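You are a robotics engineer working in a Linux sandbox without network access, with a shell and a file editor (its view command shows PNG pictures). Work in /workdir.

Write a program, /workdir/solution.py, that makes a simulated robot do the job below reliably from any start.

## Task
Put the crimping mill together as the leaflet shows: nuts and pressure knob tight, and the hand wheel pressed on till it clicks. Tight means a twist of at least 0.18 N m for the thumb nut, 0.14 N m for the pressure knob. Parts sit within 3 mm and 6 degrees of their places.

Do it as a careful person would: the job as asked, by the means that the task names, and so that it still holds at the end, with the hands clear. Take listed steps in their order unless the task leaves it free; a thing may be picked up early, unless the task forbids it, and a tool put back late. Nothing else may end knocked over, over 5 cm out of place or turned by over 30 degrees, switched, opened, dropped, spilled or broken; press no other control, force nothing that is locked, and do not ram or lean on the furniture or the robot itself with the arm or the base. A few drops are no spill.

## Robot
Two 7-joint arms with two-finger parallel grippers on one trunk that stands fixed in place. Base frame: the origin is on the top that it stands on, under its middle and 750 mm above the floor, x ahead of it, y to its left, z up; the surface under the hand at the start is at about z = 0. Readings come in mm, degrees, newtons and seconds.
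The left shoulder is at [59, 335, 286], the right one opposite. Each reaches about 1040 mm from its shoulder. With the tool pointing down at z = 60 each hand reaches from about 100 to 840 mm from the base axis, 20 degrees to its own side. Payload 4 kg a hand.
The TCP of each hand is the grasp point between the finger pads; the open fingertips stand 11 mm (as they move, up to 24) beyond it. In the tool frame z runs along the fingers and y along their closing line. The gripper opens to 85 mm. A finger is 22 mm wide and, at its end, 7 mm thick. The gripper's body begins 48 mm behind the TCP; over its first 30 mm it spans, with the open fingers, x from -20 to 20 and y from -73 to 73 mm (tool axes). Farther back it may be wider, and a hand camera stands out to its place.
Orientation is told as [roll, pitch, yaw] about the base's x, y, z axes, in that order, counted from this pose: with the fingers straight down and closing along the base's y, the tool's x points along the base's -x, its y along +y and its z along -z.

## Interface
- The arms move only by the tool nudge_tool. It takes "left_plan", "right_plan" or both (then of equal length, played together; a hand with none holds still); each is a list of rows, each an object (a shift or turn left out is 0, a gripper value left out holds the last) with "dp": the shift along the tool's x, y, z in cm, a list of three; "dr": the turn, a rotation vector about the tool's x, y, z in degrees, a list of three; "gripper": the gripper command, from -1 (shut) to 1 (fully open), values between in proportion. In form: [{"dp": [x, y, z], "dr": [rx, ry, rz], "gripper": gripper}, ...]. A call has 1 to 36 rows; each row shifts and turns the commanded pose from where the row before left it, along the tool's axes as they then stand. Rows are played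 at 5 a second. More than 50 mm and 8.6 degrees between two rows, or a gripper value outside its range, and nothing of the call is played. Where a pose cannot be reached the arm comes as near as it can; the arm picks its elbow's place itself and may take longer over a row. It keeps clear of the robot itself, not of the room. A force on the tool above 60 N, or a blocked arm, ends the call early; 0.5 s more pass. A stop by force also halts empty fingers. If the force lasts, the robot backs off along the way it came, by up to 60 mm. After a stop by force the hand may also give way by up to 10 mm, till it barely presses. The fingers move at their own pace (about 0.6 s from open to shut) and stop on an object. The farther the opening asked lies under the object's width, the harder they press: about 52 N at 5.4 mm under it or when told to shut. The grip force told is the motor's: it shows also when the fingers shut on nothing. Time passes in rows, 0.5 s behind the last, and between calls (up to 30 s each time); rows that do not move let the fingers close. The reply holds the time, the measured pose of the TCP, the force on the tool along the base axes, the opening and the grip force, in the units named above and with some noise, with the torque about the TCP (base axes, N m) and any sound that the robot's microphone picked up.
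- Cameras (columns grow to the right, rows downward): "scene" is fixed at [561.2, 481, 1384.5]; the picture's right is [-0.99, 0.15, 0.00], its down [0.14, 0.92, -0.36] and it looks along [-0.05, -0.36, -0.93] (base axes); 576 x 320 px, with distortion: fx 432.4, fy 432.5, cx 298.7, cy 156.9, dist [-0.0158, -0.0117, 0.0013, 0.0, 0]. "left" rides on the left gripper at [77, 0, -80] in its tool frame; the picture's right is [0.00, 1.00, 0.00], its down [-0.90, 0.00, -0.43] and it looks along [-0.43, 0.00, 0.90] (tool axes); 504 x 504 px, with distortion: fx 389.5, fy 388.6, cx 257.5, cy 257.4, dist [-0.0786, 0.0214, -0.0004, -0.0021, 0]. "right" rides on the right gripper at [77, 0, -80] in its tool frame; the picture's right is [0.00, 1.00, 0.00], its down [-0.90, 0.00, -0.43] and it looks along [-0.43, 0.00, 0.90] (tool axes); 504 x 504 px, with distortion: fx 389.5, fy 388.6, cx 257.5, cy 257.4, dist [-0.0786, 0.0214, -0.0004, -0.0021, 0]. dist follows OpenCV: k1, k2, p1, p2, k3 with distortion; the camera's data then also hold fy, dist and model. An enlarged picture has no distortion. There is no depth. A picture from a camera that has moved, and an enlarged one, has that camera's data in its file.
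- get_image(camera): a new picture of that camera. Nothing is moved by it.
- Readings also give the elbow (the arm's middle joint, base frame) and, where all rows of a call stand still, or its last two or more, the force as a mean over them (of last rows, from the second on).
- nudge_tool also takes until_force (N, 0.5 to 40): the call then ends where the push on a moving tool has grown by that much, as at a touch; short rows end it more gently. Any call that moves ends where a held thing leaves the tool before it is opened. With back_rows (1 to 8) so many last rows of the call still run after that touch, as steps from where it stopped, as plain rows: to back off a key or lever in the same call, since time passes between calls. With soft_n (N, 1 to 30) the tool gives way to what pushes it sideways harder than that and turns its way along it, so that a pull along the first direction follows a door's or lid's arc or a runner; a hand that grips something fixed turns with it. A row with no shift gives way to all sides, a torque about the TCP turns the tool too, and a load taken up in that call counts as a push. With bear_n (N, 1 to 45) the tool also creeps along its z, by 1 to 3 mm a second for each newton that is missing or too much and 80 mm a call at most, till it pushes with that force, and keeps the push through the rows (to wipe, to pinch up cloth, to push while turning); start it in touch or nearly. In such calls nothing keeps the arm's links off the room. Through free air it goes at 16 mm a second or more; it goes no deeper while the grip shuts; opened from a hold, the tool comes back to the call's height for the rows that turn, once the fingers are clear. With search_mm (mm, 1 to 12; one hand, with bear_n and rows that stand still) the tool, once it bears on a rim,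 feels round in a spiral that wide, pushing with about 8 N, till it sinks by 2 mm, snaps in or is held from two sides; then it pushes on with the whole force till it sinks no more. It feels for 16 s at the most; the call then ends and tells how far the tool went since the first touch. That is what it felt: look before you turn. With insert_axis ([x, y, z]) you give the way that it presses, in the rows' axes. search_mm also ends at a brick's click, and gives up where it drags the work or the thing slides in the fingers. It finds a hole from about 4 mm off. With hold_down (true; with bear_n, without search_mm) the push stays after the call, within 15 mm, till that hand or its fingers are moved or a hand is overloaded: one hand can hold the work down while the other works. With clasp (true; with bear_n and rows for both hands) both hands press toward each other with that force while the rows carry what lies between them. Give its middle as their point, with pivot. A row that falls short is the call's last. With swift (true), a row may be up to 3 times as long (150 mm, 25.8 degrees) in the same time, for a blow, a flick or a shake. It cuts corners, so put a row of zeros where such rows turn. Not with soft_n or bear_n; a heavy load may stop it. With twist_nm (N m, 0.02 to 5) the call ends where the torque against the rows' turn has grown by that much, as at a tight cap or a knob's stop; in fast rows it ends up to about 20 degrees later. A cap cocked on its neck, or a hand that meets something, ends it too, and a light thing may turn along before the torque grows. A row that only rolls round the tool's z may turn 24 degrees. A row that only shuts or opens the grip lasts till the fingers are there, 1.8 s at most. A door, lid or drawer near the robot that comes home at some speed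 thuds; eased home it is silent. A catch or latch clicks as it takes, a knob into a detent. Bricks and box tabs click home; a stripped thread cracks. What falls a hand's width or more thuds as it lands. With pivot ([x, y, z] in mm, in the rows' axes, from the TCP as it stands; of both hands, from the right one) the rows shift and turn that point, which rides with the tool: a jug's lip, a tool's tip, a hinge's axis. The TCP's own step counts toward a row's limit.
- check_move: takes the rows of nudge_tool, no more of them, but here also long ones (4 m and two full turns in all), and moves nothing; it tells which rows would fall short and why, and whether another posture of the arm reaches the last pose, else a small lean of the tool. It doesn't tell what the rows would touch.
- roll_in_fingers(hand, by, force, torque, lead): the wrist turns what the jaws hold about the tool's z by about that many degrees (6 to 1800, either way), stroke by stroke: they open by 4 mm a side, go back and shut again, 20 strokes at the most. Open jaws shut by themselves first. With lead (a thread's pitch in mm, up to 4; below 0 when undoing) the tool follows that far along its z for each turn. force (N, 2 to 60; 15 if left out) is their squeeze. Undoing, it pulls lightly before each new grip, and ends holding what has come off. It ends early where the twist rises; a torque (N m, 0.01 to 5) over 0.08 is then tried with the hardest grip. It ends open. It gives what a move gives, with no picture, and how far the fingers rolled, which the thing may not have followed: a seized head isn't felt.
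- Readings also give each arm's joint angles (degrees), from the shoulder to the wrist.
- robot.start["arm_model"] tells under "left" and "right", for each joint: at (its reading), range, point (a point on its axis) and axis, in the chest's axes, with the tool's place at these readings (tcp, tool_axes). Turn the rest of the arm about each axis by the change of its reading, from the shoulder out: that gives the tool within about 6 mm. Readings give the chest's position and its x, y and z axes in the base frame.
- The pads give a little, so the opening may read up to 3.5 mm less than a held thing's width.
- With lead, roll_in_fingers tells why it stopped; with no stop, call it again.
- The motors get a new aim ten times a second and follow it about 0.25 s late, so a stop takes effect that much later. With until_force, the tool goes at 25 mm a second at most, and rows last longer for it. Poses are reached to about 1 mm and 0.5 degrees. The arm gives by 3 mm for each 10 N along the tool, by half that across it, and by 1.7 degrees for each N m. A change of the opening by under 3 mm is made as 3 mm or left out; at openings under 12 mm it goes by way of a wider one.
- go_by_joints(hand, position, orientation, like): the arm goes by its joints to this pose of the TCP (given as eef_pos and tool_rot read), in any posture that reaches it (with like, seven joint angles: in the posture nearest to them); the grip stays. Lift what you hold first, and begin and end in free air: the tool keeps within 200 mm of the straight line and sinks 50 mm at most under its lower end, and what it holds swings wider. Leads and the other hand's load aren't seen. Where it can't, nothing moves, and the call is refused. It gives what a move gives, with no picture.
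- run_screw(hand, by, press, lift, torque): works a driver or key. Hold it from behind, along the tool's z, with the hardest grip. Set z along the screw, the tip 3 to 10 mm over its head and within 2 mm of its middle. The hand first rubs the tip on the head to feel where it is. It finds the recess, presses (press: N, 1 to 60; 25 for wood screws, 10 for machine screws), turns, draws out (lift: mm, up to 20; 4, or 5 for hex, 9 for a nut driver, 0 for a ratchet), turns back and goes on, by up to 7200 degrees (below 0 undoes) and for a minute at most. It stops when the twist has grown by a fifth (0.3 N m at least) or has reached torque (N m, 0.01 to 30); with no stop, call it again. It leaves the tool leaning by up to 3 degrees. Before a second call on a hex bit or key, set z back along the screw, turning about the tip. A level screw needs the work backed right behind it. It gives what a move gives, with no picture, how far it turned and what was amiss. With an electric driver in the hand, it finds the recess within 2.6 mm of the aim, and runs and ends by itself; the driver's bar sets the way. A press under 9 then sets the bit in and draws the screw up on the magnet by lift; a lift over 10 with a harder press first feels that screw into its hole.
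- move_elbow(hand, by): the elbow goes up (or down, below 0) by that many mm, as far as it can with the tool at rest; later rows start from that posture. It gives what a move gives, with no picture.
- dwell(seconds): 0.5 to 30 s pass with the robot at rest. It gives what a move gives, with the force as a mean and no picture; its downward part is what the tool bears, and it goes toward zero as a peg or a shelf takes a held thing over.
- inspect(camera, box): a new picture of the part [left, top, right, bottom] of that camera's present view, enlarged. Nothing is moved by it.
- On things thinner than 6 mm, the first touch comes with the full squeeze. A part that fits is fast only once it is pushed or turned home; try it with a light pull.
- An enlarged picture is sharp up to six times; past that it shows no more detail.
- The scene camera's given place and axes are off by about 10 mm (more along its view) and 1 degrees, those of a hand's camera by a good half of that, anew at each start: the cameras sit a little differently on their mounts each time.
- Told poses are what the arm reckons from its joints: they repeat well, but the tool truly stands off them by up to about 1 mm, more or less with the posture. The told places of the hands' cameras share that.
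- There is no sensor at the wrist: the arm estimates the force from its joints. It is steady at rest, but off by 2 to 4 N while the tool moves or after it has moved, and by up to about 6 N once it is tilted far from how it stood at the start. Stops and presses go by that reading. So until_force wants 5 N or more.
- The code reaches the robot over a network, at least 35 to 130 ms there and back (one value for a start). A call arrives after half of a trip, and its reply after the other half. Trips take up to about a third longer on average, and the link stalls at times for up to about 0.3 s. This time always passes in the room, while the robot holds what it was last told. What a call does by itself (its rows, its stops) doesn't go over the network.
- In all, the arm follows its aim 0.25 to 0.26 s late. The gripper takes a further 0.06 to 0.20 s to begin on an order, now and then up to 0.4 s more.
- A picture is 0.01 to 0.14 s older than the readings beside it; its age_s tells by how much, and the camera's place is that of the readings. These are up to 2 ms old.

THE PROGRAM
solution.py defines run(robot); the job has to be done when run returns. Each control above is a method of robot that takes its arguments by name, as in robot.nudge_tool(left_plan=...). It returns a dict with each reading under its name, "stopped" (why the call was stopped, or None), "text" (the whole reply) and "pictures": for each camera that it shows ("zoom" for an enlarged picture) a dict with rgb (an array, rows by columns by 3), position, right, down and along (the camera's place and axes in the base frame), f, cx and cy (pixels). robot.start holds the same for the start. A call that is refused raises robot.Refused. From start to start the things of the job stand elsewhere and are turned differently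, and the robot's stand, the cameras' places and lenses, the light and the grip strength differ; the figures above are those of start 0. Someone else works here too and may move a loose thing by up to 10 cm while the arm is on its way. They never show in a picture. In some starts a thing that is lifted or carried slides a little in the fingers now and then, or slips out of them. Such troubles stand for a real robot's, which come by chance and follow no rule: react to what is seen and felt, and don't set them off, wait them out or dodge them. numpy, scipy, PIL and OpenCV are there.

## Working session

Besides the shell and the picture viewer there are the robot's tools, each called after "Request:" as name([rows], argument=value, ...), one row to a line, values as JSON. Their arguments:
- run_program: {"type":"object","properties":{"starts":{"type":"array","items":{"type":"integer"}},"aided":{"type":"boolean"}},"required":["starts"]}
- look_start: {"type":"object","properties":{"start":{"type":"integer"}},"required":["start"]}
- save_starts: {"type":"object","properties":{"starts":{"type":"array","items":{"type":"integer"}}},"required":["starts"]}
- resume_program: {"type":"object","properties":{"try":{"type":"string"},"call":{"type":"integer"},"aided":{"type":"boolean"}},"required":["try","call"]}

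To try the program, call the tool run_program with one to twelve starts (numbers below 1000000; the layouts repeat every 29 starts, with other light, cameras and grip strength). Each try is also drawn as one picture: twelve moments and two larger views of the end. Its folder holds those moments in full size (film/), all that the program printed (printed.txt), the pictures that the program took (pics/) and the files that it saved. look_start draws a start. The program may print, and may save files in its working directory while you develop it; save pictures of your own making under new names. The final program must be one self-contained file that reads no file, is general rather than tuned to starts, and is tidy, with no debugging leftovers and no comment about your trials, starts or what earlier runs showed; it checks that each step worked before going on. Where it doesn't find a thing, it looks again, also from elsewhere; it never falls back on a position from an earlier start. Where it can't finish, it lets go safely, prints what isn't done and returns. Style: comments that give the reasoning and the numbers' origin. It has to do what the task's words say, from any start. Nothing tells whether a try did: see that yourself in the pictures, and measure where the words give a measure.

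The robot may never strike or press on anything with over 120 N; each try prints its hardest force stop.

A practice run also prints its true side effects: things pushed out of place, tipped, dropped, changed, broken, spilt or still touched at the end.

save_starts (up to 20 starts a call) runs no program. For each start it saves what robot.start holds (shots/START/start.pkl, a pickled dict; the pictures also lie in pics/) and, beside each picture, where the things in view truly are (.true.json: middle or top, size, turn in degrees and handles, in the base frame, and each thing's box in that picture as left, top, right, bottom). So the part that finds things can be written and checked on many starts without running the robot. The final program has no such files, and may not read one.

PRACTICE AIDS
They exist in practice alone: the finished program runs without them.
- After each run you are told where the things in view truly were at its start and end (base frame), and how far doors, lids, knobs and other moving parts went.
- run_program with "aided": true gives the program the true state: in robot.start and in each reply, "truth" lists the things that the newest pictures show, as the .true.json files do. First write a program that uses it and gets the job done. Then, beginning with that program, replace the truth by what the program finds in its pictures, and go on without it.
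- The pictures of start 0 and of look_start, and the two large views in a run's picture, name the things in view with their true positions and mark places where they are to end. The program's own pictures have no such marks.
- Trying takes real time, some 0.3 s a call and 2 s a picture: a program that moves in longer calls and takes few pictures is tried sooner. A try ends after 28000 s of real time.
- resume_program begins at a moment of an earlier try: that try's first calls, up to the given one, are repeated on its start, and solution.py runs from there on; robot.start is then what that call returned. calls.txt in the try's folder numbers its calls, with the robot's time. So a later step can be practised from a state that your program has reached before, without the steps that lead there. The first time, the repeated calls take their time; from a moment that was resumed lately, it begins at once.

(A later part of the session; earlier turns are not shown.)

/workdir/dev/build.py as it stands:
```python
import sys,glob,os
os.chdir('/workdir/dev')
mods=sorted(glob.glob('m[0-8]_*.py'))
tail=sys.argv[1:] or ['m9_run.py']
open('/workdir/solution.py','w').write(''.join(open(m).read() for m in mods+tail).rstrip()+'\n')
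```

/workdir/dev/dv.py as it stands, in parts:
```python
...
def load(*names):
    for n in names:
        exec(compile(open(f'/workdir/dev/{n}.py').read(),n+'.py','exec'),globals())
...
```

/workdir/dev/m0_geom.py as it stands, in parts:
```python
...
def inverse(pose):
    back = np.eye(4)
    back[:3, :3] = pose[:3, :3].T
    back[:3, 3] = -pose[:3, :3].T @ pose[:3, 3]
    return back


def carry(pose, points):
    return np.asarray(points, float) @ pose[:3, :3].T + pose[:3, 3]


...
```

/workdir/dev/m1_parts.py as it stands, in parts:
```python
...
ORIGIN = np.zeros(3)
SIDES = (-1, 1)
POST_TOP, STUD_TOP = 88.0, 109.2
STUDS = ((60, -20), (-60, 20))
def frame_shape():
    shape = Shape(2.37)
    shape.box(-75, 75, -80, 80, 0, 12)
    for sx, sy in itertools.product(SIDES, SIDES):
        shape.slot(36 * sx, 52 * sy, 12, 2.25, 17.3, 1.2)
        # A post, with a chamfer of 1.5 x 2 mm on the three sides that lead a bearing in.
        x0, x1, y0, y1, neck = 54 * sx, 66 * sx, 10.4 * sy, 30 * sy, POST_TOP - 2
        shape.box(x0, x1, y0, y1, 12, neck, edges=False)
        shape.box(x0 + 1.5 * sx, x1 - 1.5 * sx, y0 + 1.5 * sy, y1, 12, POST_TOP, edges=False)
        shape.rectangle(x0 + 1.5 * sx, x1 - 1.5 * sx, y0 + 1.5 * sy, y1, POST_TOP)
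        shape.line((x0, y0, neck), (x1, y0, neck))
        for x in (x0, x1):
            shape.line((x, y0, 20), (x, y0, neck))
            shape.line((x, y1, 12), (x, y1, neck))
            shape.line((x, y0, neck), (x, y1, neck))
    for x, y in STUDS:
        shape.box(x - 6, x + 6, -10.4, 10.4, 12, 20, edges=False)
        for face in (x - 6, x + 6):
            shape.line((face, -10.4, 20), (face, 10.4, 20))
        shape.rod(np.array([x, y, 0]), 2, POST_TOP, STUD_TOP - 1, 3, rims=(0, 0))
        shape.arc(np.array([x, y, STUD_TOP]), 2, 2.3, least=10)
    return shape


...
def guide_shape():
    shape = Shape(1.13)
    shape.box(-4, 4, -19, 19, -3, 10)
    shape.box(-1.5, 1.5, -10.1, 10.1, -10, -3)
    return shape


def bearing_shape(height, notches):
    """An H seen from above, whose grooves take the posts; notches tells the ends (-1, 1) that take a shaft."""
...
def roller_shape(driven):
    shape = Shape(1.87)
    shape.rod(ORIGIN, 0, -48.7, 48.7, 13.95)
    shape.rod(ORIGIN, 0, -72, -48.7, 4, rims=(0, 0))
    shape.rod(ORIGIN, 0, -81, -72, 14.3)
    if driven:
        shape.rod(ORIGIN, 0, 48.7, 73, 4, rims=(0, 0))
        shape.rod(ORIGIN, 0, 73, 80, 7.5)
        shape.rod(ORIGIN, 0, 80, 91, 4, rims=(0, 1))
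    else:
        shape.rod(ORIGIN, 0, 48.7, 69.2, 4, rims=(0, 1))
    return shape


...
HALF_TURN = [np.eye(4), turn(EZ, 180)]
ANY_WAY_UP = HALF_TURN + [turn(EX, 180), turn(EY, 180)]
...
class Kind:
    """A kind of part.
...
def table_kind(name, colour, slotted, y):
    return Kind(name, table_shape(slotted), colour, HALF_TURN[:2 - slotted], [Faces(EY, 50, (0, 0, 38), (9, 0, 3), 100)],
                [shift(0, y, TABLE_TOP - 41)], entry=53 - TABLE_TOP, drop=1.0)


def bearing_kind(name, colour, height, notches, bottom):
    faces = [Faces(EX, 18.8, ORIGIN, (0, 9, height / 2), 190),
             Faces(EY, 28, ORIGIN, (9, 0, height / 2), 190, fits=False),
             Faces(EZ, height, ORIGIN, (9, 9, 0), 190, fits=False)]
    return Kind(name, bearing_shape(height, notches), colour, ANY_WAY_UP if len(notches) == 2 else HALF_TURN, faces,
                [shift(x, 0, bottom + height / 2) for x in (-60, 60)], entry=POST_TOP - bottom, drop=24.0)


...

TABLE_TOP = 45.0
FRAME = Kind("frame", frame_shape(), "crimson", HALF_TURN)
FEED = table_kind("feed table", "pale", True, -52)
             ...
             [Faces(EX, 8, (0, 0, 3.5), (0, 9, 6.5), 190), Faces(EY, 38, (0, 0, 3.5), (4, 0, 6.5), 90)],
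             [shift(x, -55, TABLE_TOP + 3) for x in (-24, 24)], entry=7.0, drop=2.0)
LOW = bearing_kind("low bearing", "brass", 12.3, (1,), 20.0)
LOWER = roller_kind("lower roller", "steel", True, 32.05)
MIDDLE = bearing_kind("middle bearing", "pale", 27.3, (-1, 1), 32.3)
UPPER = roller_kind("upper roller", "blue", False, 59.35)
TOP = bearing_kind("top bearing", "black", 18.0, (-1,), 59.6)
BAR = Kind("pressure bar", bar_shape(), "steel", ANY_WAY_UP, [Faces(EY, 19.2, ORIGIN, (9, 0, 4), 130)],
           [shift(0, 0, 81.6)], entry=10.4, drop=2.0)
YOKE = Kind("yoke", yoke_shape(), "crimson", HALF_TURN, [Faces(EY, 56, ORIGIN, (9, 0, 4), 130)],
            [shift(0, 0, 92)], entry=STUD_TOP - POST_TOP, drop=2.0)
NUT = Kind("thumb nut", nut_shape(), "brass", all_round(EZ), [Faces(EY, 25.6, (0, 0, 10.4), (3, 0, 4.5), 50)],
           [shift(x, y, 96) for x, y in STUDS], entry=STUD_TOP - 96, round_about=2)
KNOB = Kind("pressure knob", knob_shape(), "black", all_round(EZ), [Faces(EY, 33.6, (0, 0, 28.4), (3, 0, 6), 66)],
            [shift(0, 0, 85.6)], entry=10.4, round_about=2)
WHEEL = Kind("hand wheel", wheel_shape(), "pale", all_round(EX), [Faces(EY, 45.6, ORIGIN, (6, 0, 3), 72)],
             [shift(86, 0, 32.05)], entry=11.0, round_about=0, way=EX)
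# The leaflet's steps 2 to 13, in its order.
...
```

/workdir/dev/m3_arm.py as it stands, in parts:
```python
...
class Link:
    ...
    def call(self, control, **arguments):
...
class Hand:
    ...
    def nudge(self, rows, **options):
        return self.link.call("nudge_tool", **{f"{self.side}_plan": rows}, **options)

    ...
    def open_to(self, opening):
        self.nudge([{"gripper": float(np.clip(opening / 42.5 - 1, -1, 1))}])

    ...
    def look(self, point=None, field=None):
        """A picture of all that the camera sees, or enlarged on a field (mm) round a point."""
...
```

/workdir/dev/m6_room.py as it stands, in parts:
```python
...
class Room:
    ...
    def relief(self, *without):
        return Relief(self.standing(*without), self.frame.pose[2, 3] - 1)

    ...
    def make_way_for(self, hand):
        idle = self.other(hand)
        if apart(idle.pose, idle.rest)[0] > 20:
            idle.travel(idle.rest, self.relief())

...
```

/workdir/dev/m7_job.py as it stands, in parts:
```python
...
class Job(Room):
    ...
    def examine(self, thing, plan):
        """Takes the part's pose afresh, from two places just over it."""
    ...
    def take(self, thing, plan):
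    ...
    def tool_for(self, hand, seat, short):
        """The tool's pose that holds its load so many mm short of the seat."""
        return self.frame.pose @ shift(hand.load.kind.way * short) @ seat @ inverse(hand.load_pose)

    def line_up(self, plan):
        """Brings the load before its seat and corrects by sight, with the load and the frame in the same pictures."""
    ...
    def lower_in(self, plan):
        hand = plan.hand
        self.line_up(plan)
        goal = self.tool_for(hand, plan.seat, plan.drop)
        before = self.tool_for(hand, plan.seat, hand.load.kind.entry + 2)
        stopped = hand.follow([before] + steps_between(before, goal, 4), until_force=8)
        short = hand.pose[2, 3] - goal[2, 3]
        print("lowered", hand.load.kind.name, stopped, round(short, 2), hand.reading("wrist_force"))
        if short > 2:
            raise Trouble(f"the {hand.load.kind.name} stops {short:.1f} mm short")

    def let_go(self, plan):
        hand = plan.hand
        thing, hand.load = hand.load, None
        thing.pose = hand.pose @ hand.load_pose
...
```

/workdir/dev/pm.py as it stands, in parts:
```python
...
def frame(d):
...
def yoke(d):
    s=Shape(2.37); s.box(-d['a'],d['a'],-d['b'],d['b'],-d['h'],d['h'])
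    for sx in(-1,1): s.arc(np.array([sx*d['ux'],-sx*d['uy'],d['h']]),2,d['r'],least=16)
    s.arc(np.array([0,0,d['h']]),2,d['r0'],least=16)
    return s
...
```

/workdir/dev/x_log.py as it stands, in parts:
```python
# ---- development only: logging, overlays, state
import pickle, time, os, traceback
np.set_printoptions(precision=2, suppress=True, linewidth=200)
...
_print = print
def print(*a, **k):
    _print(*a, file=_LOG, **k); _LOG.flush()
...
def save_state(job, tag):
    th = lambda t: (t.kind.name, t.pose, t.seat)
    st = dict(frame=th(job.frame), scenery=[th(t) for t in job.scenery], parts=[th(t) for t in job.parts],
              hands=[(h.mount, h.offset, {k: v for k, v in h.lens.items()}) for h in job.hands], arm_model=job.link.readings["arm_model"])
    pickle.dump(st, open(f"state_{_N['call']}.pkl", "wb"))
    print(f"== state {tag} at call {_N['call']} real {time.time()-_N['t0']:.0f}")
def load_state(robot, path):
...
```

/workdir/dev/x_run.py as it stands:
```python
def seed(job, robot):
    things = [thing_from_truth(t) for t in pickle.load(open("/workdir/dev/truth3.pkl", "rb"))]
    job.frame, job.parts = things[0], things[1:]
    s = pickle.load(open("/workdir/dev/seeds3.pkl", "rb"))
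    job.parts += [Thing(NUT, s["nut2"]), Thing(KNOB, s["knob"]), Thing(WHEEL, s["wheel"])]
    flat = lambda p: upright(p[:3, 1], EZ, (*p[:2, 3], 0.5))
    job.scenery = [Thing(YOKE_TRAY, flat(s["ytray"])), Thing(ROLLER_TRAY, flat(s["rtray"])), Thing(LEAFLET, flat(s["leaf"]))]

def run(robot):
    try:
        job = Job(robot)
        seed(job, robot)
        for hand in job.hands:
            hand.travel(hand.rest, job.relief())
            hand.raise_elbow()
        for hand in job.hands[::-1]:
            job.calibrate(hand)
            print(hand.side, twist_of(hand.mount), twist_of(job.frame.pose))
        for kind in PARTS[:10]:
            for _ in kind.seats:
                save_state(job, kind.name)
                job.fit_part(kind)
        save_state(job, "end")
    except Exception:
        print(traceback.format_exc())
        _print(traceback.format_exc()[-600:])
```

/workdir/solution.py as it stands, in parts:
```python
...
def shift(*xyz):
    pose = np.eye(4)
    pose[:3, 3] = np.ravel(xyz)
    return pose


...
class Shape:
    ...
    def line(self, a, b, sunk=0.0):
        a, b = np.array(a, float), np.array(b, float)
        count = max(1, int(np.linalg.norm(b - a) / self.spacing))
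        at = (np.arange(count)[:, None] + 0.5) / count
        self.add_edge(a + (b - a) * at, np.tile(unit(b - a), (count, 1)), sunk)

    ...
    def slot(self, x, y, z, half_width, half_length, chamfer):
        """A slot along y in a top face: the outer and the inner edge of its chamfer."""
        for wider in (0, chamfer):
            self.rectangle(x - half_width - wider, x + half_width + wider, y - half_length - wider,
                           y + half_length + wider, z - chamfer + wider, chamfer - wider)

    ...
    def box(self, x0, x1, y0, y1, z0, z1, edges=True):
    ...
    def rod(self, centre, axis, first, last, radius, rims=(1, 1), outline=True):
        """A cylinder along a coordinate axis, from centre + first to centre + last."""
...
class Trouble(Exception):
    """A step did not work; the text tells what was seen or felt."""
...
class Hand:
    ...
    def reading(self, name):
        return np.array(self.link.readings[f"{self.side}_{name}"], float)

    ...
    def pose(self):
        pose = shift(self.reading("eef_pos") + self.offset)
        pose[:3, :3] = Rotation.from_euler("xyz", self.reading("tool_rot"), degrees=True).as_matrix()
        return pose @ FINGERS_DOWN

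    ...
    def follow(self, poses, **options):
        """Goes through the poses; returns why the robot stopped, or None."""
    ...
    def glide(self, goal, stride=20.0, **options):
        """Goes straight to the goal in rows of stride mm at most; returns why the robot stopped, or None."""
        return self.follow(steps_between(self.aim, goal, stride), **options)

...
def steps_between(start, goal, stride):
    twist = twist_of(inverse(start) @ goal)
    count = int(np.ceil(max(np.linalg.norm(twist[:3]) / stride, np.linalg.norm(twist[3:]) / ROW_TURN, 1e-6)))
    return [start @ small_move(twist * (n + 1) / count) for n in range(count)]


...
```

View /tmp/a.png

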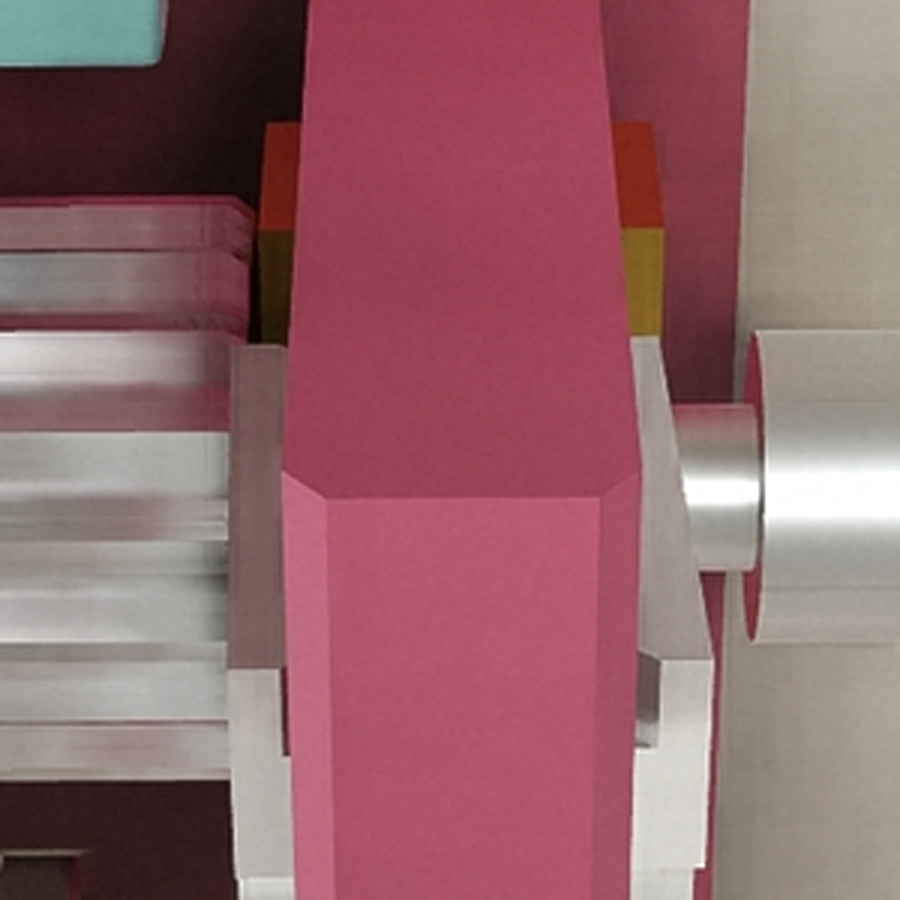

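```bash
cd /workdir/dev; python3 - <<'EOF'
import re
s=open('m1_parts.py').read()
def rep(a,b,n=1):
    global s
    assert s.count(a)>=1,a
    s=s.replace(a,b)
rep("POST_TOP, STUD_TOP = 88.0, 109.2","BASE_TOP, SILL_TOP, TABLE_TOP, POST_TOP, STUD_TOP = 14.0, 22.0, 47.0, 90.0, 110.6")
rep("shape.box(-75, 75, -80, 80, 0, 12)","shape.box(-75, 75, -80, 80, 2, BASE_TOP)")
rep("shape.slot(36 * sx, 52 * sy, 12, 2.25","shape.slot(36 * sx, 52 * sy, BASE_TOP, 2.25")
rep("shape.box(x0, x1, y0, y1, 12, neck","shape.box(x0, x1, y0, y1, BASE_TOP, neck")
rep("y0 + 1.5 * sy, y1, 12, POST_TOP, edges","y0 + 1.5 * sy, y1, BASE_TOP, POST_TOP, edges")
rep("shape.line((x, y0, 20), (x, y0, neck))","shape.line((x, y0, SILL_TOP), (x, y0, neck))")
rep("shape.line((x, y1, 12), (x, y1, neck))","shape.line((x, y1, BASE_TOP), (x, y1, neck))")
rep("-10.4, 10.4, 12, 20, edges","-10.4, 10.4, BASE_TOP, SILL_TOP, edges")
rep("shape.line((face, -10.4, 20), (face, 10.4, 20))","shape.line((face, -10.4, SILL_TOP), (face, 10.4, SILL_TOP))")
rep("shape.box(-4, 4, -19, 19, -3, 10)\n    shape.box(-1.5, 1.5, -10.1, 10.1, -10, -3)","shape.box(-4, 4, -19, 19, -3.7, 10)\n    shape.box(-1.5, 1.5, -10.1, 10.1, -10, -3.7)")
rep("""    shape.rod(ORIGIN, 0, -48.7, 48.7, 13.95)
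""","""    shape.rod(ORIGIN, 0, -48.7, 48.7, 13.95)
    shape.rod(ORIGIN, 0, -50, 50, 12.7, outline=False)
""")
rep("-72, -48.7, 4","-72, -50, 4"); rep("48.7, 73, 4","50, 73, 4"); rep("48.7, 69.2, 4","50, 69.2, 4")
rep("TABLE_TOP = 45.0\n","")
rep("entry=53 - TABLE_TOP","entry=BASE_TOP + 41 - TABLE_TOP")
rep("def bearing_kind(name, colour, height, notches, bottom):","def bearing_kind(name, colour, height, notches, bottom, drop):")
rep("""    return Kind(name, bearing_shape(height, notches), colour, ANY_WAY_UP if len(notches) == 2 else HALF_TURN, faces,
                [shift(x, 0, bottom + height / 2) for x in (-60, 60)], entry=POST_TOP - bottom, drop=24.0)""",
"""    # It has 0.4 mm of play on the posts and is kept to the outer end of that, since the rollers end 0.6 mm from it.
    return Kind(name, bearing_shape(height, notches), colour, ANY_WAY_UP if len(notches) == 2 else HALF_TURN, faces,
                [shift(x, 0, bottom + height / 2) for x in (-60.3, 60.3)], entry=POST_TOP - bottom, drop=drop)""")
rep("shift(x, -55, TABLE_TOP + 3) for x in (-24, 24)], entry=7.0","shift(x, -55, TABLE_TOP + 3.7) for x in (-24, 24)], entry=6.3")
rep('12.3, (1,), 20.0)','12.3, (1,), SILL_TOP, 24.0)')
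rep('True, 32.05)','True, 34.05)')
rep('27.3, (-1, 1), 32.3)','27.3, (-1, 1), 34.3, 3.0)')
rep('False, 59.35)','False, 61.35)')
rep('18.0, (-1,), 59.6)','18.0, (-1,), 61.6, 7.0)')
rep('shift(0, 0, 81.6)','shift(0, 0, 83.6)')
rep('shift(0, 0, 92)','shift(0, 0, 94)')
rep('shift(x, y, 96) for x, y in STUDS], entry=STUD_TOP - 96','shift(x, y, 98) for x, y in STUDS], entry=STUD_TOP - 98')
rep('shift(0, 0, 85.6)','shift(0, 0, 87.6)')
rep('shift(86, 0, 32.05)','shift(86, 0, 34.05)')
open('m1_parts.py','w').write(s)
s=open('m6_room.py').read()
rep("self.frame.pose[2, 3] - 1)","self.frame.pose[2, 3])")
open('m6_room.py','w').write(s)
s=open('m7_job.py').read()
rep("""        stopped = hand.follow([before] + steps_between(before, goal, 4), until_force=8)
        short = hand.pose[2, 3] - goal[2, 3]
        print("lowered", hand.load.kind.name, stopped, round(short, 2), hand.reading("wrist_force"))
        if short > 2:
            raise Trouble(f"the {hand.load.kind.name} stops {short:.1f} mm short")
""","""        stopped = hand.follow([before] + steps_between(before, goal, 4), until_force=8)
        for push in (10, 14, 18):
            short = hand.pose[2, 3] - goal[2, 3]
            print("lowered", hand.load.kind.name, stopped, round(short, 2), hand.reading("wrist_force"))
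            if short < 1.2:
                return
            stopped = hand.glide(goal, 2, until_force=push)
        raise Trouble(f"the {hand.load.kind.name} stops {short:.1f} mm short")
""")
open('m7_job.py','w').write(s)
EOF
python3 build.py x_log.py x_run.py; python3 -c "
import ast;ast.parse(open('/workdir/solution.py').read())"
```

```text
(no output)
```

Request:
run_program(starts=[3])

```text
start 3: the program ran to its end; ended at 454 s after 339 calls; force stops 0; side effects: none; picture: runs/015_start3/film.png
truly, at the start (base frame, mm): mill frame middle [544.0, -120.0, 55.0], turned -112.0 degrees; low bearing middle [591.0, -352.0, 11.0], turned -83.0 degrees; low bearing middle [677.0, -401.0, 11.0], turned 3.0 degrees; middle bearing middle [374.0, -333.0, 14.0], turned -102.0 degrees; middle bearing middle [640.0, -351.0, 19.0], turned -86.0 degrees; top bearing middle [648.0, -520.0, 14.0], turned -4.0 degrees; top bearing middle [568.0, -435.0, 14.0], turned 99.0 degrees; lower roller middle [496.0, -372.0, 25.0], turned 168.0 degrees; upper roller middle [428.0, -369.0, 25.0], turned 168.0 degrees; pressure bar middle [490.0, 147.0, 18.0], turned 89.0 degrees; top yoke middle [415.0, 149.0, 18.0], turned 89.0 degrees; feed table middle [565.0, 141.0, 25.0], turned 89.0 degrees; delivery table middle [633.0, 140.0, 25.0], turned 89.0 degrees; paper guide middle [697.0, -446.0, 10.0], turned -31.0 degrees; paper guide middle [471.0, -267.0, 15.0], turned -165.0 degrees; thumb nut middle [625.0, 302.0, 13.0], turned -153.0 degrees
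truly, at the end (base frame, mm): mill frame middle [544.0, -120.0, 55.0], turned -112.0 degrees; low bearing middle [567.0, -64.0, 28.0], turned -113.0 degrees; middle bearing middle [567.0, -64.0, 48.0], turned 68.0 degrees; lower roller middle [542.0, -123.0, 34.0], turned -22.0 degrees; upper roller middle [547.0, -113.0, 61.0], turned -23.0 degrees; pressure bar middle [545.0, -120.0, 84.0], turned 68.0 degrees; top yoke middle [544.0, -120.0, 94.0], turned 68.0 degrees; feed table middle [496.0, -100.0, 26.0], turned -112.0 degrees; delivery table middle [592.0, -140.0, 26.0], turned -113.0 degrees; paper guide middle [485.0, -121.0, 51.0], turned 67.0 degrees; paper guide middle [503.0, -77.0, 51.0], turned -112.0 degrees; thumb nut middle [625.0, 302.0, 13.0], turned -153.0 degrees; thumb nut middle [523.0, 358.0, 8.0], turned -52.0 degrees; pressure knob middle [572.0, 316.0, 23.0], turned -19.0 degrees; hand wheel middle [423.0, 277.0, 31.0], turned -2.0 degrees; mill leaflet middle [238.0, -92.0, 133.0], turned 90.0 degrees
```

```bash
cd /workdir/runs/015_start3; grep -v '^   #\|^      fit' log.txt | cut -c1-220; ls state*
```

```text
right [-1.37  2.24 -6.33 -0.5   0.15  0.29] [ 544.03 -118.85   -0.03   -0.     -0.   -112.47]
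left [-3.26  0.34  1.15 -0.   -0.21 -0.5 ] [ 542.83 -118.97    0.09   -0.     -0.   -112.61]
== state feed table at call 31 real 63
feed table left cost 0.01 drop 0.0 tilt 0 lean 0 hold 1.0
lowered feed table None 0.37 [-0.2 -0.2  0. ]
seated feed table 0.92 454 [ 0.03 -0.25  0.28  0.14 -0.12 -0.02]
== state delivery table at call 52 real 91
delivery table left cost 1.39 drop 0.0 tilt 10 lean 10 hold 1.0
lowered delivery table None -0.18 [-0.2  1.1 -0.3]
seated delivery table 0.97 288 [ 0.   -0.28 -0.49 -0.06 -0.    0.02]
== state paper guide at call 73 real 120
paper guide right cost 1.0 drop 0.0 tilt 1 lean 0 hold 0.76
lowered paper guide None -0.23 [ 0.9 -0.4 -0.6]
seated paper guide 0.94 230 [ 0.5   0.08 -1.15 -0.92 -0.71 -0.09]
== state paper guide at call 100 real 157
paper guide right cost 0.09 drop 1.7 tilt 1 lean 0 hold 1.0
lowered paper guide None -0.03 [ 1.1 -1.1  0.4]
seated paper guide 0.92 208 [ 0.32  0.58 -0.41 -0.35  1.38 -0.54]
== state low bearing at call 127 real 190
low bearing right cost 0.46 drop 15.1 tilt 0 lean 0 hold 1.0
lowered low bearing None 0.77 [ 0.9 -0.3  0.8]
seated low bearing 0.78 112 [ 0.21 -0.11  1.09  0.08  0.    0.49]
== state low bearing at call 148 real 229
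low bearing right cost 2.2 drop 9.3 tilt 0 lean 0 hold 0.52
lowered low bearing None -0.23 [ 2.6  1.2 -0.7]
seated low bearing 0.84 110 [ 0.17 -0.02  0.21  0.12 -0.03 -0.05]
== state lower roller at call 169 real 275
lower roller right cost 0.33 drop 10.0 tilt 0 lean 0 hold 1.0
lowered lower roller None -0.11 [ 0.1 -0.1 -2.7]
seated lower roller 0.84 600 [-0.43 -0.61 -0.97  0.    0.35  0.01]
== state middle bearing at call 190 real 312
middle bearing right cost 0.89 drop 3.0 tilt 10 lean 10 hold 1.0
lowered middle bearing None 0.67 [ 2.3 -2.4 -0.6]
seated middle bearing 0.93 254 [ 0.01  0.01  0.49  0.05 -0.03  0.01]
== state middle bearing at call 211 real 359
middle bearing right cost 0.1 drop 3.0 tilt 0 lean 0 hold 1.0
lowered middle bearing None 0.13 [ 2.6 -1.6  0.5]
seated middle bearing 0.92 286 [ 0.09  0.17 -0.09  0.14  0.07 -0.09]
== state upper roller at call 232 real 399
upper roller right cost 0.11 drop 0.0 tilt 0 lean 0 hold 1.0
lowered upper roller None 0.5 [ 0.5 -1.2 -0.8]
seated upper roller 0.88 500 [-0.44 -0.08 -0.86  0.    0.59 -0.2 ]
== state top bearing at call 253 real 435
top bearing right cost 1.13 drop 5.2 tilt 0 lean 0 hold 0.76
lowered top bearing None 0.24 [ 1.9 -0.4  0. ]
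seated top bearing 0.9 198 [0.03 0.02 0.12 0.11 0.04 0.03]
== state top bearing at call 274 real 473
top bearing right cost 0.62 drop 7.0 tilt 0 lean 0 hold 0.9
lowered top bearing stopped in row 5 (right hand): the force on the tool changed by as much as was asked; the commanded pose now lies on the row's line, as far along as the tool got 17.68 [ 1.7  0.1 -1.1]
lowered top bearing None 0.28 [-0.1 -1.2  0.1]
seated top bearing 0.91 202 [-0.52 -0.08  0.09  0.01 -0.15 -0.34]
== state pressure bar at call 296 real 517
pressure bar right cost 0.03 drop 0.0 tilt 1 lean 0 hold 1.0
lowered pressure bar None 1.5 [ 0.2 -0.8  2.6]
lowered pressure bar None 1.0 [-1.1 -0.3  4.8]
seated pressure bar 0.79 378 [ 0.42 -0.51  2.37 -0.36 -1.2   0.08]
== state yoke at call 318 real 555
yoke right cost 0.01 drop 0.0 tilt 0 lean 0 hold 1.0
lowered yoke None 0.0 [ 1.9 -0.8 -1.3]
seated yoke 0.94 432 [ 0.28 -0.48 -0.15  0.19  0.11 -0.06]
== state end at call 339 real 588
state_100.pkl
state_127.pkl
state_148.pkl
state_169.pkl
state_190.pkl
state_211.pkl
state_232.pkl
state_253.pkl
state_274.pkl
state_296.pkl
state_31.pkl
state_318.pkl
state_339.pkl
state_52.pkl
state_73.pkl
```

View /workdir/runs/015_start3/film.png

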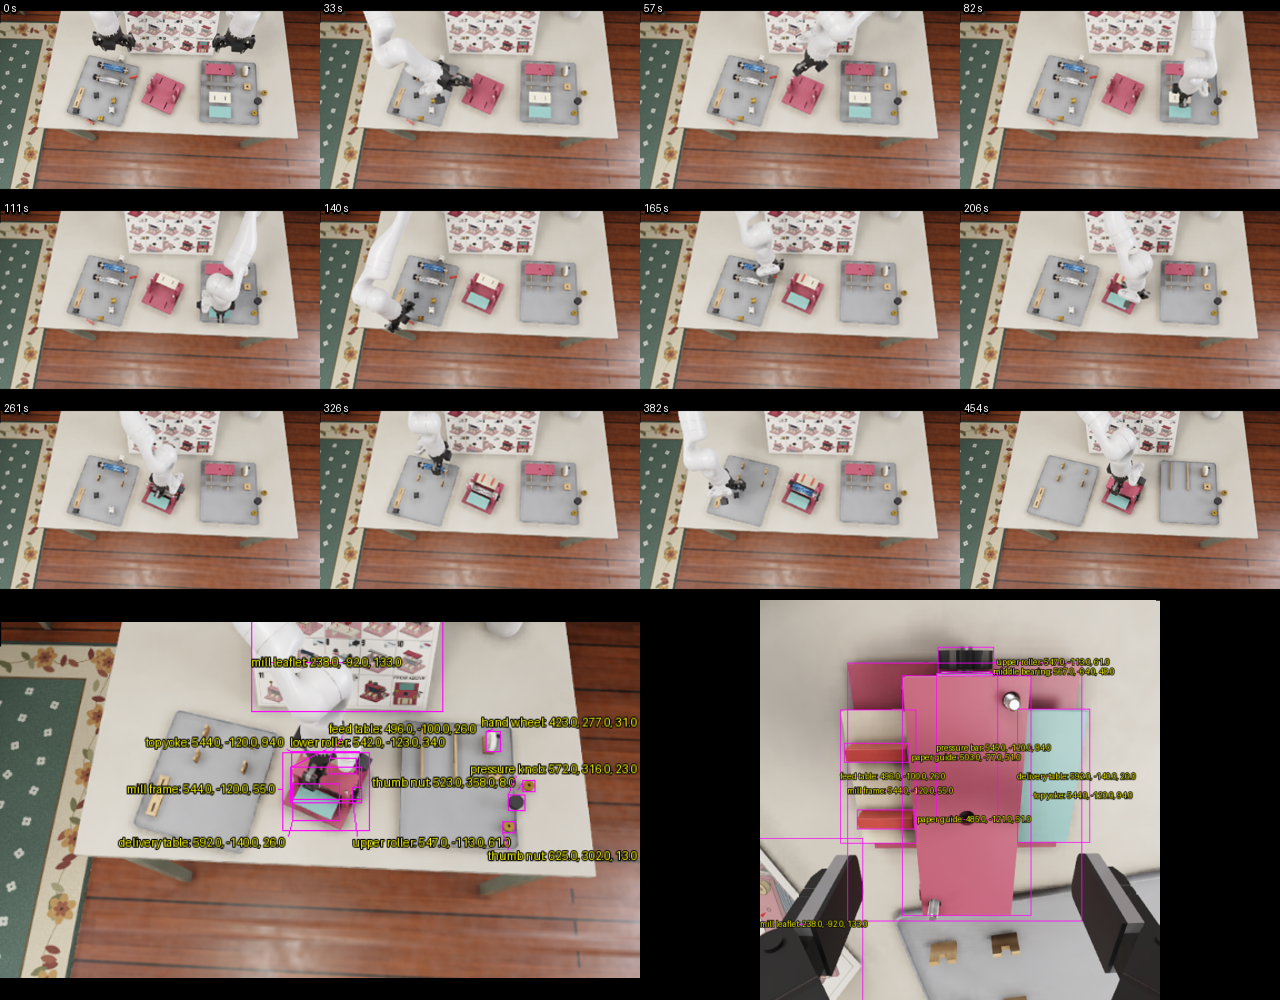

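```bash
cd /workdir/dev; cat > x_exp.py <<'EOF'
def run(robot):
    job = load_state(robot, "/workdir/runs/015_start3/state_339.pkl")
    for h in job.hands: h.aim = h.pose
    try:
        thing = next(t for t in job.parts if t.kind is NUT and t.seat is None)
        plan = job.plan(thing); job.make_way_for(plan.hand); job.examine(thing, plan)
        plan = job.plan(thing, [plan.hand]); h = plan.hand
        job.take(thing, plan); job.line_up(plan)
        def tell(tag, r=None):
            T = inverse(job.frame.pose) @ h.pose @ h.load_pose
            _print(tag, "nut", T[:3, 3].round(2), "j7", h.reading("joint angles")[6], "F", h.reading("wrist_force"), "M", h.reading("moment"), "w", h.opening,
                   [l for l in r["text"].split("\n") if not l.startswith(("left_", "right_", "chest", "time_s"))] if r else "")
        tell("lined")
        save_state(job, "lined"); pickle.dump((h.side, h.load_pose, job.parts.index(thing)), open("load.pkl", "wb"))
        h.glide(job.tool_for(h, plan.seat, NUT.entry - 8), 2, until_force=6); tell("touch")
        tell("bear", h.nudge([{}] * 4, bear_n=6))
        for k in range(3):
            tell("roll", h.nudge([{"dr": [0, 0, 20]}] * 3, bear_n=6))
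    except Exception:
        print(traceback.format_exc()); _print(traceback.format_exc()[-600:])
EOF
python3 build.py x_log.py x_exp.py
```

```text
(no output)
```

Request:
resume_program(try="015_start3", call=339)

```text
start 3: the program ran to its end; ended at 488 s after 21 calls; force stops 0; side effects: mill nut is still touched; picture: runs/016_start3/film.png
truly, at the start (base frame, mm): mill frame middle [544.0, -120.0, 55.0], turned -112.0 degrees; low bearing middle [591.0, -352.0, 11.0], turned -83.0 degrees; low bearing middle [677.0, -401.0, 11.0], turned 3.0 degrees; middle bearing middle [374.0, -333.0, 14.0], turned -102.0 degrees; middle bearing middle [640.0, -351.0, 19.0], turned -86.0 degrees; top bearing middle [648.0, -520.0, 14.0], turned -4.0 degrees; top bearing middle [568.0, -435.0, 14.0], turned 99.0 degrees; lower roller middle [496.0, -372.0, 25.0], turned 168.0 degrees; upper roller middle [428.0, -369.0, 25.0], turned 168.0 degrees; pressure bar middle [490.0, 147.0, 18.0], turned 89.0 degrees; top yoke middle [415.0, 149.0, 18.0], turned 89.0 degrees; feed table middle [565.0, 141.0, 25.0], turned 89.0 degrees; delivery table middle [633.0, 140.0, 25.0], turned 89.0 degrees; paper guide middle [697.0, -446.0, 10.0], turned -31.0 degrees; paper guide middle [471.0, -267.0, 15.0], turned -165.0 degrees; thumb nut middle [625.0, 302.0, 13.0], turned -153.0 degrees
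truly, at the end (base frame, mm): mill frame middle [544.0, -120.0, 55.0], turned -113.0 degrees; low bearing middle [567.0, -64.0, 28.0], turned -113.0 degrees; low bearing middle [521.0, -175.0, 28.0], turned 68.0 degrees; middle bearing middle [567.0, -64.0, 48.0], turned 68.0 degrees; middle bearing middle [521.0, -176.0, 48.0], turned -113.0 degrees; lower roller middle [542.0, -123.0, 34.0], turned -22.0 degrees; upper roller middle [547.0, -113.0, 61.0], turned -23.0 degrees; pressure bar middle [545.0, -120.0, 84.0], turned 68.0 degrees; top yoke middle [544.0, -120.0, 94.0], turned 68.0 degrees; feed table middle [496.0, -100.0, 26.0], turned -112.0 degrees; delivery table middle [592.0, -140.0, 26.0], turned -113.0 degrees; paper guide middle [485.0, -121.0, 51.0], turned 67.0 degrees; paper guide middle [503.0, -77.0, 51.0], turned -112.0 degrees; thumb nut middle [585.0, -72.0, 111.0], turned -59.0 degrees; thumb nut middle [523.0, 358.0, 8.0], turned -52.0 degrees; pressure knob middle [572.0, 316.0, 23.0], turned -19.0 degrees
lined nut [-59.63  19.54 115.8 ] j7 0.5 F [-0.6  1.2 -1.7] M [-0.21 -0.17  0.14] w 23.9 
touch nut [-59.95  20.05 107.1 ] j7 0.6 F [-0.1  1.4 -1.2] M [-0.25 -0.03 -0.01] w 23.9 
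bear nut [-60.19  19.76 103.1 ] j7 0.5 F [-1.1  1.6  5. ] M [-0.05  0.05  0.19] w 23.5 ["left joints allow a turn about the tool's z of: [190.0, -190.0]"]
roll nut [-60.45  19.92 102.6 ] j7 55.9 F [-1.5  1.9  4.4] M [-0.1  -0.11  0.17] w 23.5 ["left joints allow a turn about the tool's z of: [130.0, -250.0]"]
roll nut [-60.2   19.89 102.42] j7 112.0 F [-0.6  2.3  5.1] M [-0.24 -0.08  0.12] w 23.5 ["left joints allow a turn about the tool's z of: [70.0, -310.0]"]
roll nut [-60.22  20.27 102.22] j7 168.1 F [1.1 0.  5.1] M [-0.06 -0.31  0.16] w 23.5 ["left joints allow a turn about the tool's z of: [10.0, -360.0]"]
```

```bash
cd /workdir/dev; ls ../runs/016_start3; tail -3 ../runs/016_start3/calls.txt; cat > x_exp.py <<'EOF'
def run(robot):
    job = load_state(robot, glob.glob("/workdir/runs/016_start3/state_*.pkl")[0])
    for h in job.hands: h.aim = h.pose
    side, lp, n = pickle.load(open("/workdir/runs/016_start3/load.pkl", "rb"))
    h = job.hands[0]; h.load, h.load_pose = job.parts[n], lp
    try:
        def tell(tag, r=None):
            T = inverse(job.frame.pose) @ h.pose @ h.load_pose
            _print(tag, "t", h.link.readings["time_s"], "nut", T[:3, 3].round(2), "j7", h.reading("joint angles")[6], "F", h.reading("wrist_force"), "M", h.reading("moment"), "w", h.opening,
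                   [l for l in r["text"].split("\n") if not l.startswith(("left_", "right_", "chest", "time_s"))] if r else "", [k for k in r if not k.startswith(("left_", "right_"))] if r else "")
        tell("start")
        for k in range(5):
            r = job.link.call("roll_in_fingers", hand=side, by=540, force=15, torque=0.25, lead=1.0)
            tell("roll", r)
            if r["stopped"]: break
        h.aim = h.pose
        h.open_to(60); h.glide(shift(0, 0, 40) @ h.pose)
        v = h.look(carry(job.frame.pose, (-60, 20, 100)), 70)
        cv2.imwrite("nut.png", v.rgb[:, :, ::-1])
    except Exception:
        print(traceback.format_exc()); _print(traceback.format_exc()[-600:])
EOF
sed -i 's/^import pickle, time, os, traceback/import pickle, time, os, traceback, glob/' x_log.py
python3 build.py x_log.py x_exp.py
```

```text
calls.txt
film
film.png
fit001.jpg
fit002.jpg
fit003.jpg
fit004.jpg
fit005.jpg
load.pkl
log.txt
pics
printed.txt
solution.py
state_355.pkl
358 483.5 s nudge_tool
359 485.6 s nudge_tool
360 487.8 s nudge_tool
```

Request:
resume_program(try="016_start3", call=360)

```text
start 3: the program ran to its end; ended at 674 s after 7 calls; force stops 0; side effects: none; picture: runs/017_start3/film.png
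truly, at the start (base frame, mm): mill frame middle [544.0, -120.0, 55.0], turned -112.0 degrees; low bearing middle [591.0, -352.0, 11.0], turned -83.0 degrees; low bearing middle [677.0, -401.0, 11.0], turned 3.0 degrees; middle bearing middle [374.0, -333.0, 14.0], turned -102.0 degrees; middle bearing middle [640.0, -351.0, 19.0], turned -86.0 degrees; top bearing middle [648.0, -520.0, 14.0], turned -4.0 degrees; top bearing middle [568.0, -435.0, 14.0], turned 99.0 degrees; lower roller middle [496.0, -372.0, 25.0], turned 168.0 degrees; upper roller middle [428.0, -369.0, 25.0], turned 168.0 degrees; pressure bar middle [490.0, 147.0, 18.0], turned 89.0 degrees; top yoke middle [415.0, 149.0, 18.0], turned 89.0 degrees; feed table middle [565.0, 141.0, 25.0], turned 89.0 degrees; delivery table middle [633.0, 140.0, 25.0], turned 89.0 degrees; paper guide middle [697.0, -446.0, 10.0], turned -31.0 degrees; paper guide middle [471.0, -267.0, 15.0], turned -165.0 degrees; thumb nut middle [625.0, 302.0, 13.0], turned -153.0 degrees
truly, at the end (base frame, mm): mill frame middle [544.0, -120.0, 55.0], turned -113.0 degrees; low bearing middle [567.0, -64.0, 28.0], turned -113.0 degrees; middle bearing middle [567.0, -64.0, 48.0], turned 67.0 degrees; lower roller middle [542.0, -123.0, 34.0], turned -22.0 degrees; upper roller middle [547.0, -113.0, 61.0], turned -23.0 degrees; top yoke middle [544.0, -120.0, 94.0], turned 68.0 degrees; feed table middle [496.0, -100.0, 26.0], turned -112.0 degrees; delivery table middle [592.0, -140.0, 26.0], turned -113.0 degrees; thumb nut middle [585.0, -72.0, 105.0], turned 107.0 degrees; thumb nut middle [523.0, 358.0, 8.0], turned -52.0 degrees; pressure knob middle [572.0, 316.0, 23.0], turned -19.0 degrees; hand wheel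 middle [423.0, 277.0, 31.0], turned -2.0 degrees; fitting tray middle [521.0, 192.0, 10.0], turned 89.0 degrees; mill leaflet middle [238.0, -92.0, 133.0], turned 90.0 degrees; roller tray middle [535.0, -405.0, 15.0], turned 78.0 degrees
start t 487.8 nut [-60.27  20.14 102.22] j7 168.1 F [1.1 0.  5.1] M [-0.06 -0.31  0.16] w 23.5  
roll t 541.2 nut [-59.82  20.18 100.9 ] j7 -0.2 F [ 0.1  1.2 -0.3] M [-0.23 -0.04  0.28] w 35.7 ['fingers rolled: 540.0', 'strokes: 5'] ['stopped', 'text', 'time_s', 'chest position', 'chest axes', 'fingers rolled', 'strokes', 'pictures']
roll t 587.1 nut [-59.8   19.86  99.9 ] j7 0.0 F [ 1.   0.  -0.6] M [0.03 0.17 0.1 ] w 35.7 ['fingers rolled: 540.0', 'strokes: 5'] ['stopped', 'text', 'time_s', 'chest position', 'chest axes', 'fingers rolled', 'strokes', 'pictures']
roll t 632.9 nut [-59.82  20.23  98.51] j7 0.3 F [1.9 1.1 1.3] M [-0.03  0.14  0.16] w 35.7 ['fingers rolled: 540.0', 'strokes: 5'] ['stopped', 'text', 'time_s', 'chest position', 'chest axes', 'fingers rolled', 'strokes', 'pictures']
roll t 671.0 nut [-59.65  20.18  97.51] j7 11.7 F [ 0.7  0.9 -0.7] M [-0.18  0.05  0.14] w 35.7 ['fingers rolled: 364.0', 'strokes: 5', 'stopped: the twist at the wrist rose to the torque asked for'] ['stopped', 'text', 'time_s', 'chest position', 'chest axes', 'fingers rolled', 'strokes', 'pictures']
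```

```bash
cd /workdir/runs; cut -c1-250 017_start3/log.txt; cut -c1-200 016_start3/log.txt | tail -8
```

```text
   #356 t=541.2 real=117.8 roll_i l n=0 {'by': 540, 'force': 15, 'torque': 0.25, 'lead': 1.0} p=[585.2, -71.8, 132.6] r=[0.6, -1.6, 142.7] F=[0.1, 1.2, -0.3] M=[-0.23, -0.04, 0.28] w=35.7 g=0.0  ['fingers rolled: 540.0', 'strokes: 5']
   #357 t=587.1 real=105.3 roll_i l n=0 {'by': 540, 'force': 15, 'torque': 0.25, 'lead': 1.0} p=[584.9, -71.7, 131.6] r=[0.6, -1.6, 142.4] F=[1.0, 0.0, -0.6] M=[0.03, 0.17, 0.1] w=35.7 g=0.0  ['fingers rolled: 540.0', 'strokes: 5']
   #358 t=632.9 real=101.6 roll_i l n=0 {'by': 540, 'force': 15, 'torque': 0.25, 'lead': 1.0} p=[585.4, -71.8, 130.2] r=[0.8, -1.8, 142.2] F=[1.9, 1.1, 1.3] M=[-0.03, 0.14, 0.16] w=35.7 g=0.1  ['fingers rolled: 540.0', 'strokes: 5']
   #359 t=671.0 real=91.4 roll_i l n=0 {'by': 540, 'force': 15, 'torque': 0.25, 'lead': 1.0} p=[585.4, -72.0, 129.2] r=[1.0, -1.8, 129.7] F=[0.7, 0.9, -0.7] M=[-0.18, 0.05, 0.14] w=35.7 g=0.0 the twist at the wrist rose to the torque asked for ['fing
   #360 t=672.2 real=1.3 nudge_ l n=1  p=[585.4, -71.9, 129.1] r=[0.9, -1.8, 129.7] F=[0.7, 0.9, -0.7] M=[-0.17, 0.05, 0.14] w=60.9 g=0.0  
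   #361 t=673.4 real=1.0 nudge_ l n=3  p=[585.3, -71.8, 169.0] r=[0.9, -1.8, 129.7] F=[0.5, 0.9, 0.0] M=[-0.1, -0.1, 0.12] w=60.9 g=0.0  
      fit4 thumb nut sup=0.89 n=192 moved=[ 0.01 -0.02 -0.03 -0.03 -0.1  -0.  ]
      fit5 frame sup=0.77 n=291 moved=[ 0.04 -0.25 -0.05 -0.01  0.01 -0.03]
== state lined at call 355 real 502
   #356 t=480.0 real=4.7 nudge_ l n=8 {'until_force': 6} p=[584.8, -71.8, 138.8] r=[0.0, -1.3, 142.4] F=[-0.1, 1.4, -1.2] M=[-0.25, -0.03, -0.01] w=23.9 g=50.9 stopped in row 8 (left hand): the force 
   #357 t=481.4 real=5.3 nudge_ l n=4 {'bear_n': 6} p=[584.6, -71.5, 134.8] r=[-0.1, -1.3, 142.4] F=[-1.1, 1.6, 5.0] M=[-0.05, 0.05, 0.19] w=23.5 g=51.0  
   #358 t=483.5 real=8.5 nudge_ l n=3 {'bear_n': 6} p=[585.2, -71.2, 134.3] r=[0.7, -0.9, 82.7] F=[-1.5, 1.9, 4.4] M=[-0.1, -0.11, 0.17] w=23.5 g=50.6  
   #359 t=485.6 real=8.1 nudge_ l n=3 {'bear_n': 6} p=[585.6, -71.7, 134.1] r=[1.0, 0.4, 22.8] F=[-0.6, 2.3, 5.1] M=[-0.24, -0.08, 0.12] w=23.5 g=50.4  
   #360 t=487.8 real=8.7 nudge_ l n=3 {'bear_n': 6} p=[585.6, -72.4, 133.9] r=[0.4, 0.7, -37.3] F=[1.1, 0.0, 5.1] M=[-0.06, -0.31, 0.16] w=23.5 g=50.6  
```

```bash
cd /workdir/dev; cat > x_exp.py <<'EOF'
def run(robot):
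    job = load_state(robot, glob.glob("/workdir/runs/016_start3/state_*.pkl")[0])
    for h in job.hands: h.aim = h.pose
    h = job.hands[0]
    try:
        def tell(tag, r=None):
            _print(tag, "yaw", h.reading("tool_rot")[2], "z", h.reading("eef_pos")[2], "F", h.reading("wrist_force"), "M", h.reading("moment"), "w", h.opening, h.reading("grip_force"),
                   [l[:70] for l in r["text"].split("\n") if not l.startswith(("left", "right_", "chest", "time_s"))] if r else "")
        tell("start", h.nudge([{}] * 3))
        tell("shut", h.nudge([{"gripper": -1}, {}, {}, {}]))
        for k in range(12):
            tell("roll", h.nudge([{"dr": [0, 0, 4 if k < 6 else 10]}, {}, {}, {}]))
        tell("open", h.nudge([{"gripper": 0.3}, {}, {}, {}]))
    except Exception:
        print(traceback.format_exc()); _print(traceback.format_exc()[-600:])
EOF
python3 build.py x_log.py x_exp.py
```

```text
(no output)
```

Request:
resume_program(try="017_start3", call=364)

```text
start 3: the program ran to its end; ended at 692 s after 15 calls; force stops 0; side effects: none; picture: runs/018_start3/film.png
truly, at the start (base frame, mm): mill frame middle [544.0, -120.0, 55.0], turned -112.0 degrees; low bearing middle [591.0, -352.0, 11.0], turned -83.0 degrees; low bearing middle [677.0, -401.0, 11.0], turned 3.0 degrees; middle bearing middle [374.0, -333.0, 14.0], turned -102.0 degrees; middle bearing middle [640.0, -351.0, 19.0], turned -86.0 degrees; top bearing middle [648.0, -520.0, 14.0], turned -4.0 degrees; top bearing middle [568.0, -435.0, 14.0], turned 99.0 degrees; lower roller middle [496.0, -372.0, 25.0], turned 168.0 degrees; upper roller middle [428.0, -369.0, 25.0], turned 168.0 degrees; pressure bar middle [490.0, 147.0, 18.0],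 turned 89.0 degrees; top yoke middle [415.0, 149.0, 18.0], turned 89.0 degrees; feed table middle [565.0, 141.0, 25.0], turned 89.0 degrees; delivery table middle [633.0, 140.0, 25.0], turned 89.0 degrees; paper guide middle [697.0, -446.0, 10.0], turned -31.0 degrees; paper guide middle [471.0, -267.0, 15.0], turned -165.0 degrees; thumb nut middle [625.0, 302.0, 13.0], turned -153.0 degrees
truly, at the end (base frame, mm): mill frame middle [544.0, -120.0, 55.0], turned -113.0 degrees; lower roller middle [542.0, -123.0, 34.0], turned -22.0 degrees; pressure bar middle [545.0, -120.0, 84.0], turned 67.0 degrees; top yoke middle [544.0, -120.0, 94.0], turned 67.0 degrees; feed table middle [496.0, -100.0, 26.0], turned -112.0 degrees; delivery table middle [592.0, -140.0, 26.0], turned -113.0 degrees; paper guide middle [485.0, -121.0, 51.0], turned 67.0 degrees; paper guide middle [503.0, -77.0, 51.0], turned -112.0 degrees; thumb nut middle [585.0, -72.0, 105.0], turned 86.0 degrees; thumb nut middle [523.0, 358.0, 8.0], turned -52.0 degrees; pressure knob middle [572.0, 316.0, 23.0], turned -19.0 degrees; hand wheel middle [423.0, 277.0, 31.0], turned -2.0 degrees; fitting tray middle [521.0, 192.0, 10.0], turned 89.0 degrees; mill leaflet middle [238.0, -92.0, 133.0], turned 90.0 degrees; roller tray middle [535.0, -405.0, 15.0], turned 78.0 degrees
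start yaw 129.7 z 129.1 F [ 0.7  0.9 -0.7] M [-0.19  0.05  0.14] w 35.7 0.0 []
shut yaw 129.7 z 129.2 F [ 0.4  0.8 -0.6] M [-0.1  -0.12  0.04] w 23.5 51.0 []
roll yaw 126.1 z 129.1 F [ 0.2  1.  -0.3] M [-0.32 -0.06  0.28] w 23.5 50.5 []
roll yaw 122.3 z 129.1 F [-1.2  1.3  1.1] M [-0.08 -0.07  0.35] w 23.9 50.6 []
roll yaw 118.3 z 129.1 F [0.3 2.1 1.4] M [-0.4   0.14  0.32] w 23.9 51.1 []
roll yaw 114.3 z 129.1 F [-0.3  1.6 -0.7] M [-0.16 -0.32  0.51] w 23.9 50.8 []
roll yaw 110.5 z 129.1 F [-0.2  0.9  0.1] M [-0.16 -0.23  0.88] w 23.9 50.5 []
roll yaw 106.3 z 129.1 F [0.1 1.5 1. ] M [-0.15 -0.12  0.59] w 24.4 50.7 []
roll yaw 96.2 z 129.0 F [-0.4  0.3  0.5] M [-0.06 -0.35  0.42] w 25.2 50.8 []
roll yaw 85.8 z 128.9 F [-0.5 -0.2  0.8] M [-0.13 -0.12  0.19] w 25.6 50.8 []
roll yaw 75.6 z 128.9 F [ 1.3  1.2 -0.1] M [-0.23  0.24  0.14] w 25.2 50.9 []
roll yaw 65.7 z 129.0 F [ 0.8 -1.9  0.6] M [-0.32 -0.03  0.07] w 23.9 51.0 []
roll yaw 56.3 z 128.8 F [0.  1.2 0.9] M [-0.22 -0.14  0.58] w 24.8 50.7 []
roll yaw 46.2 z 128.9 F [ 0.  -0.5  0.2] M [-0.09 -0.06  0.37] w 25.6 51.0 []
open yaw 45.7 z 128.8 F [ 0.9 -0.6  0.4] M [0.02 0.18 0.1 ] w 55.2 0.1 []
```

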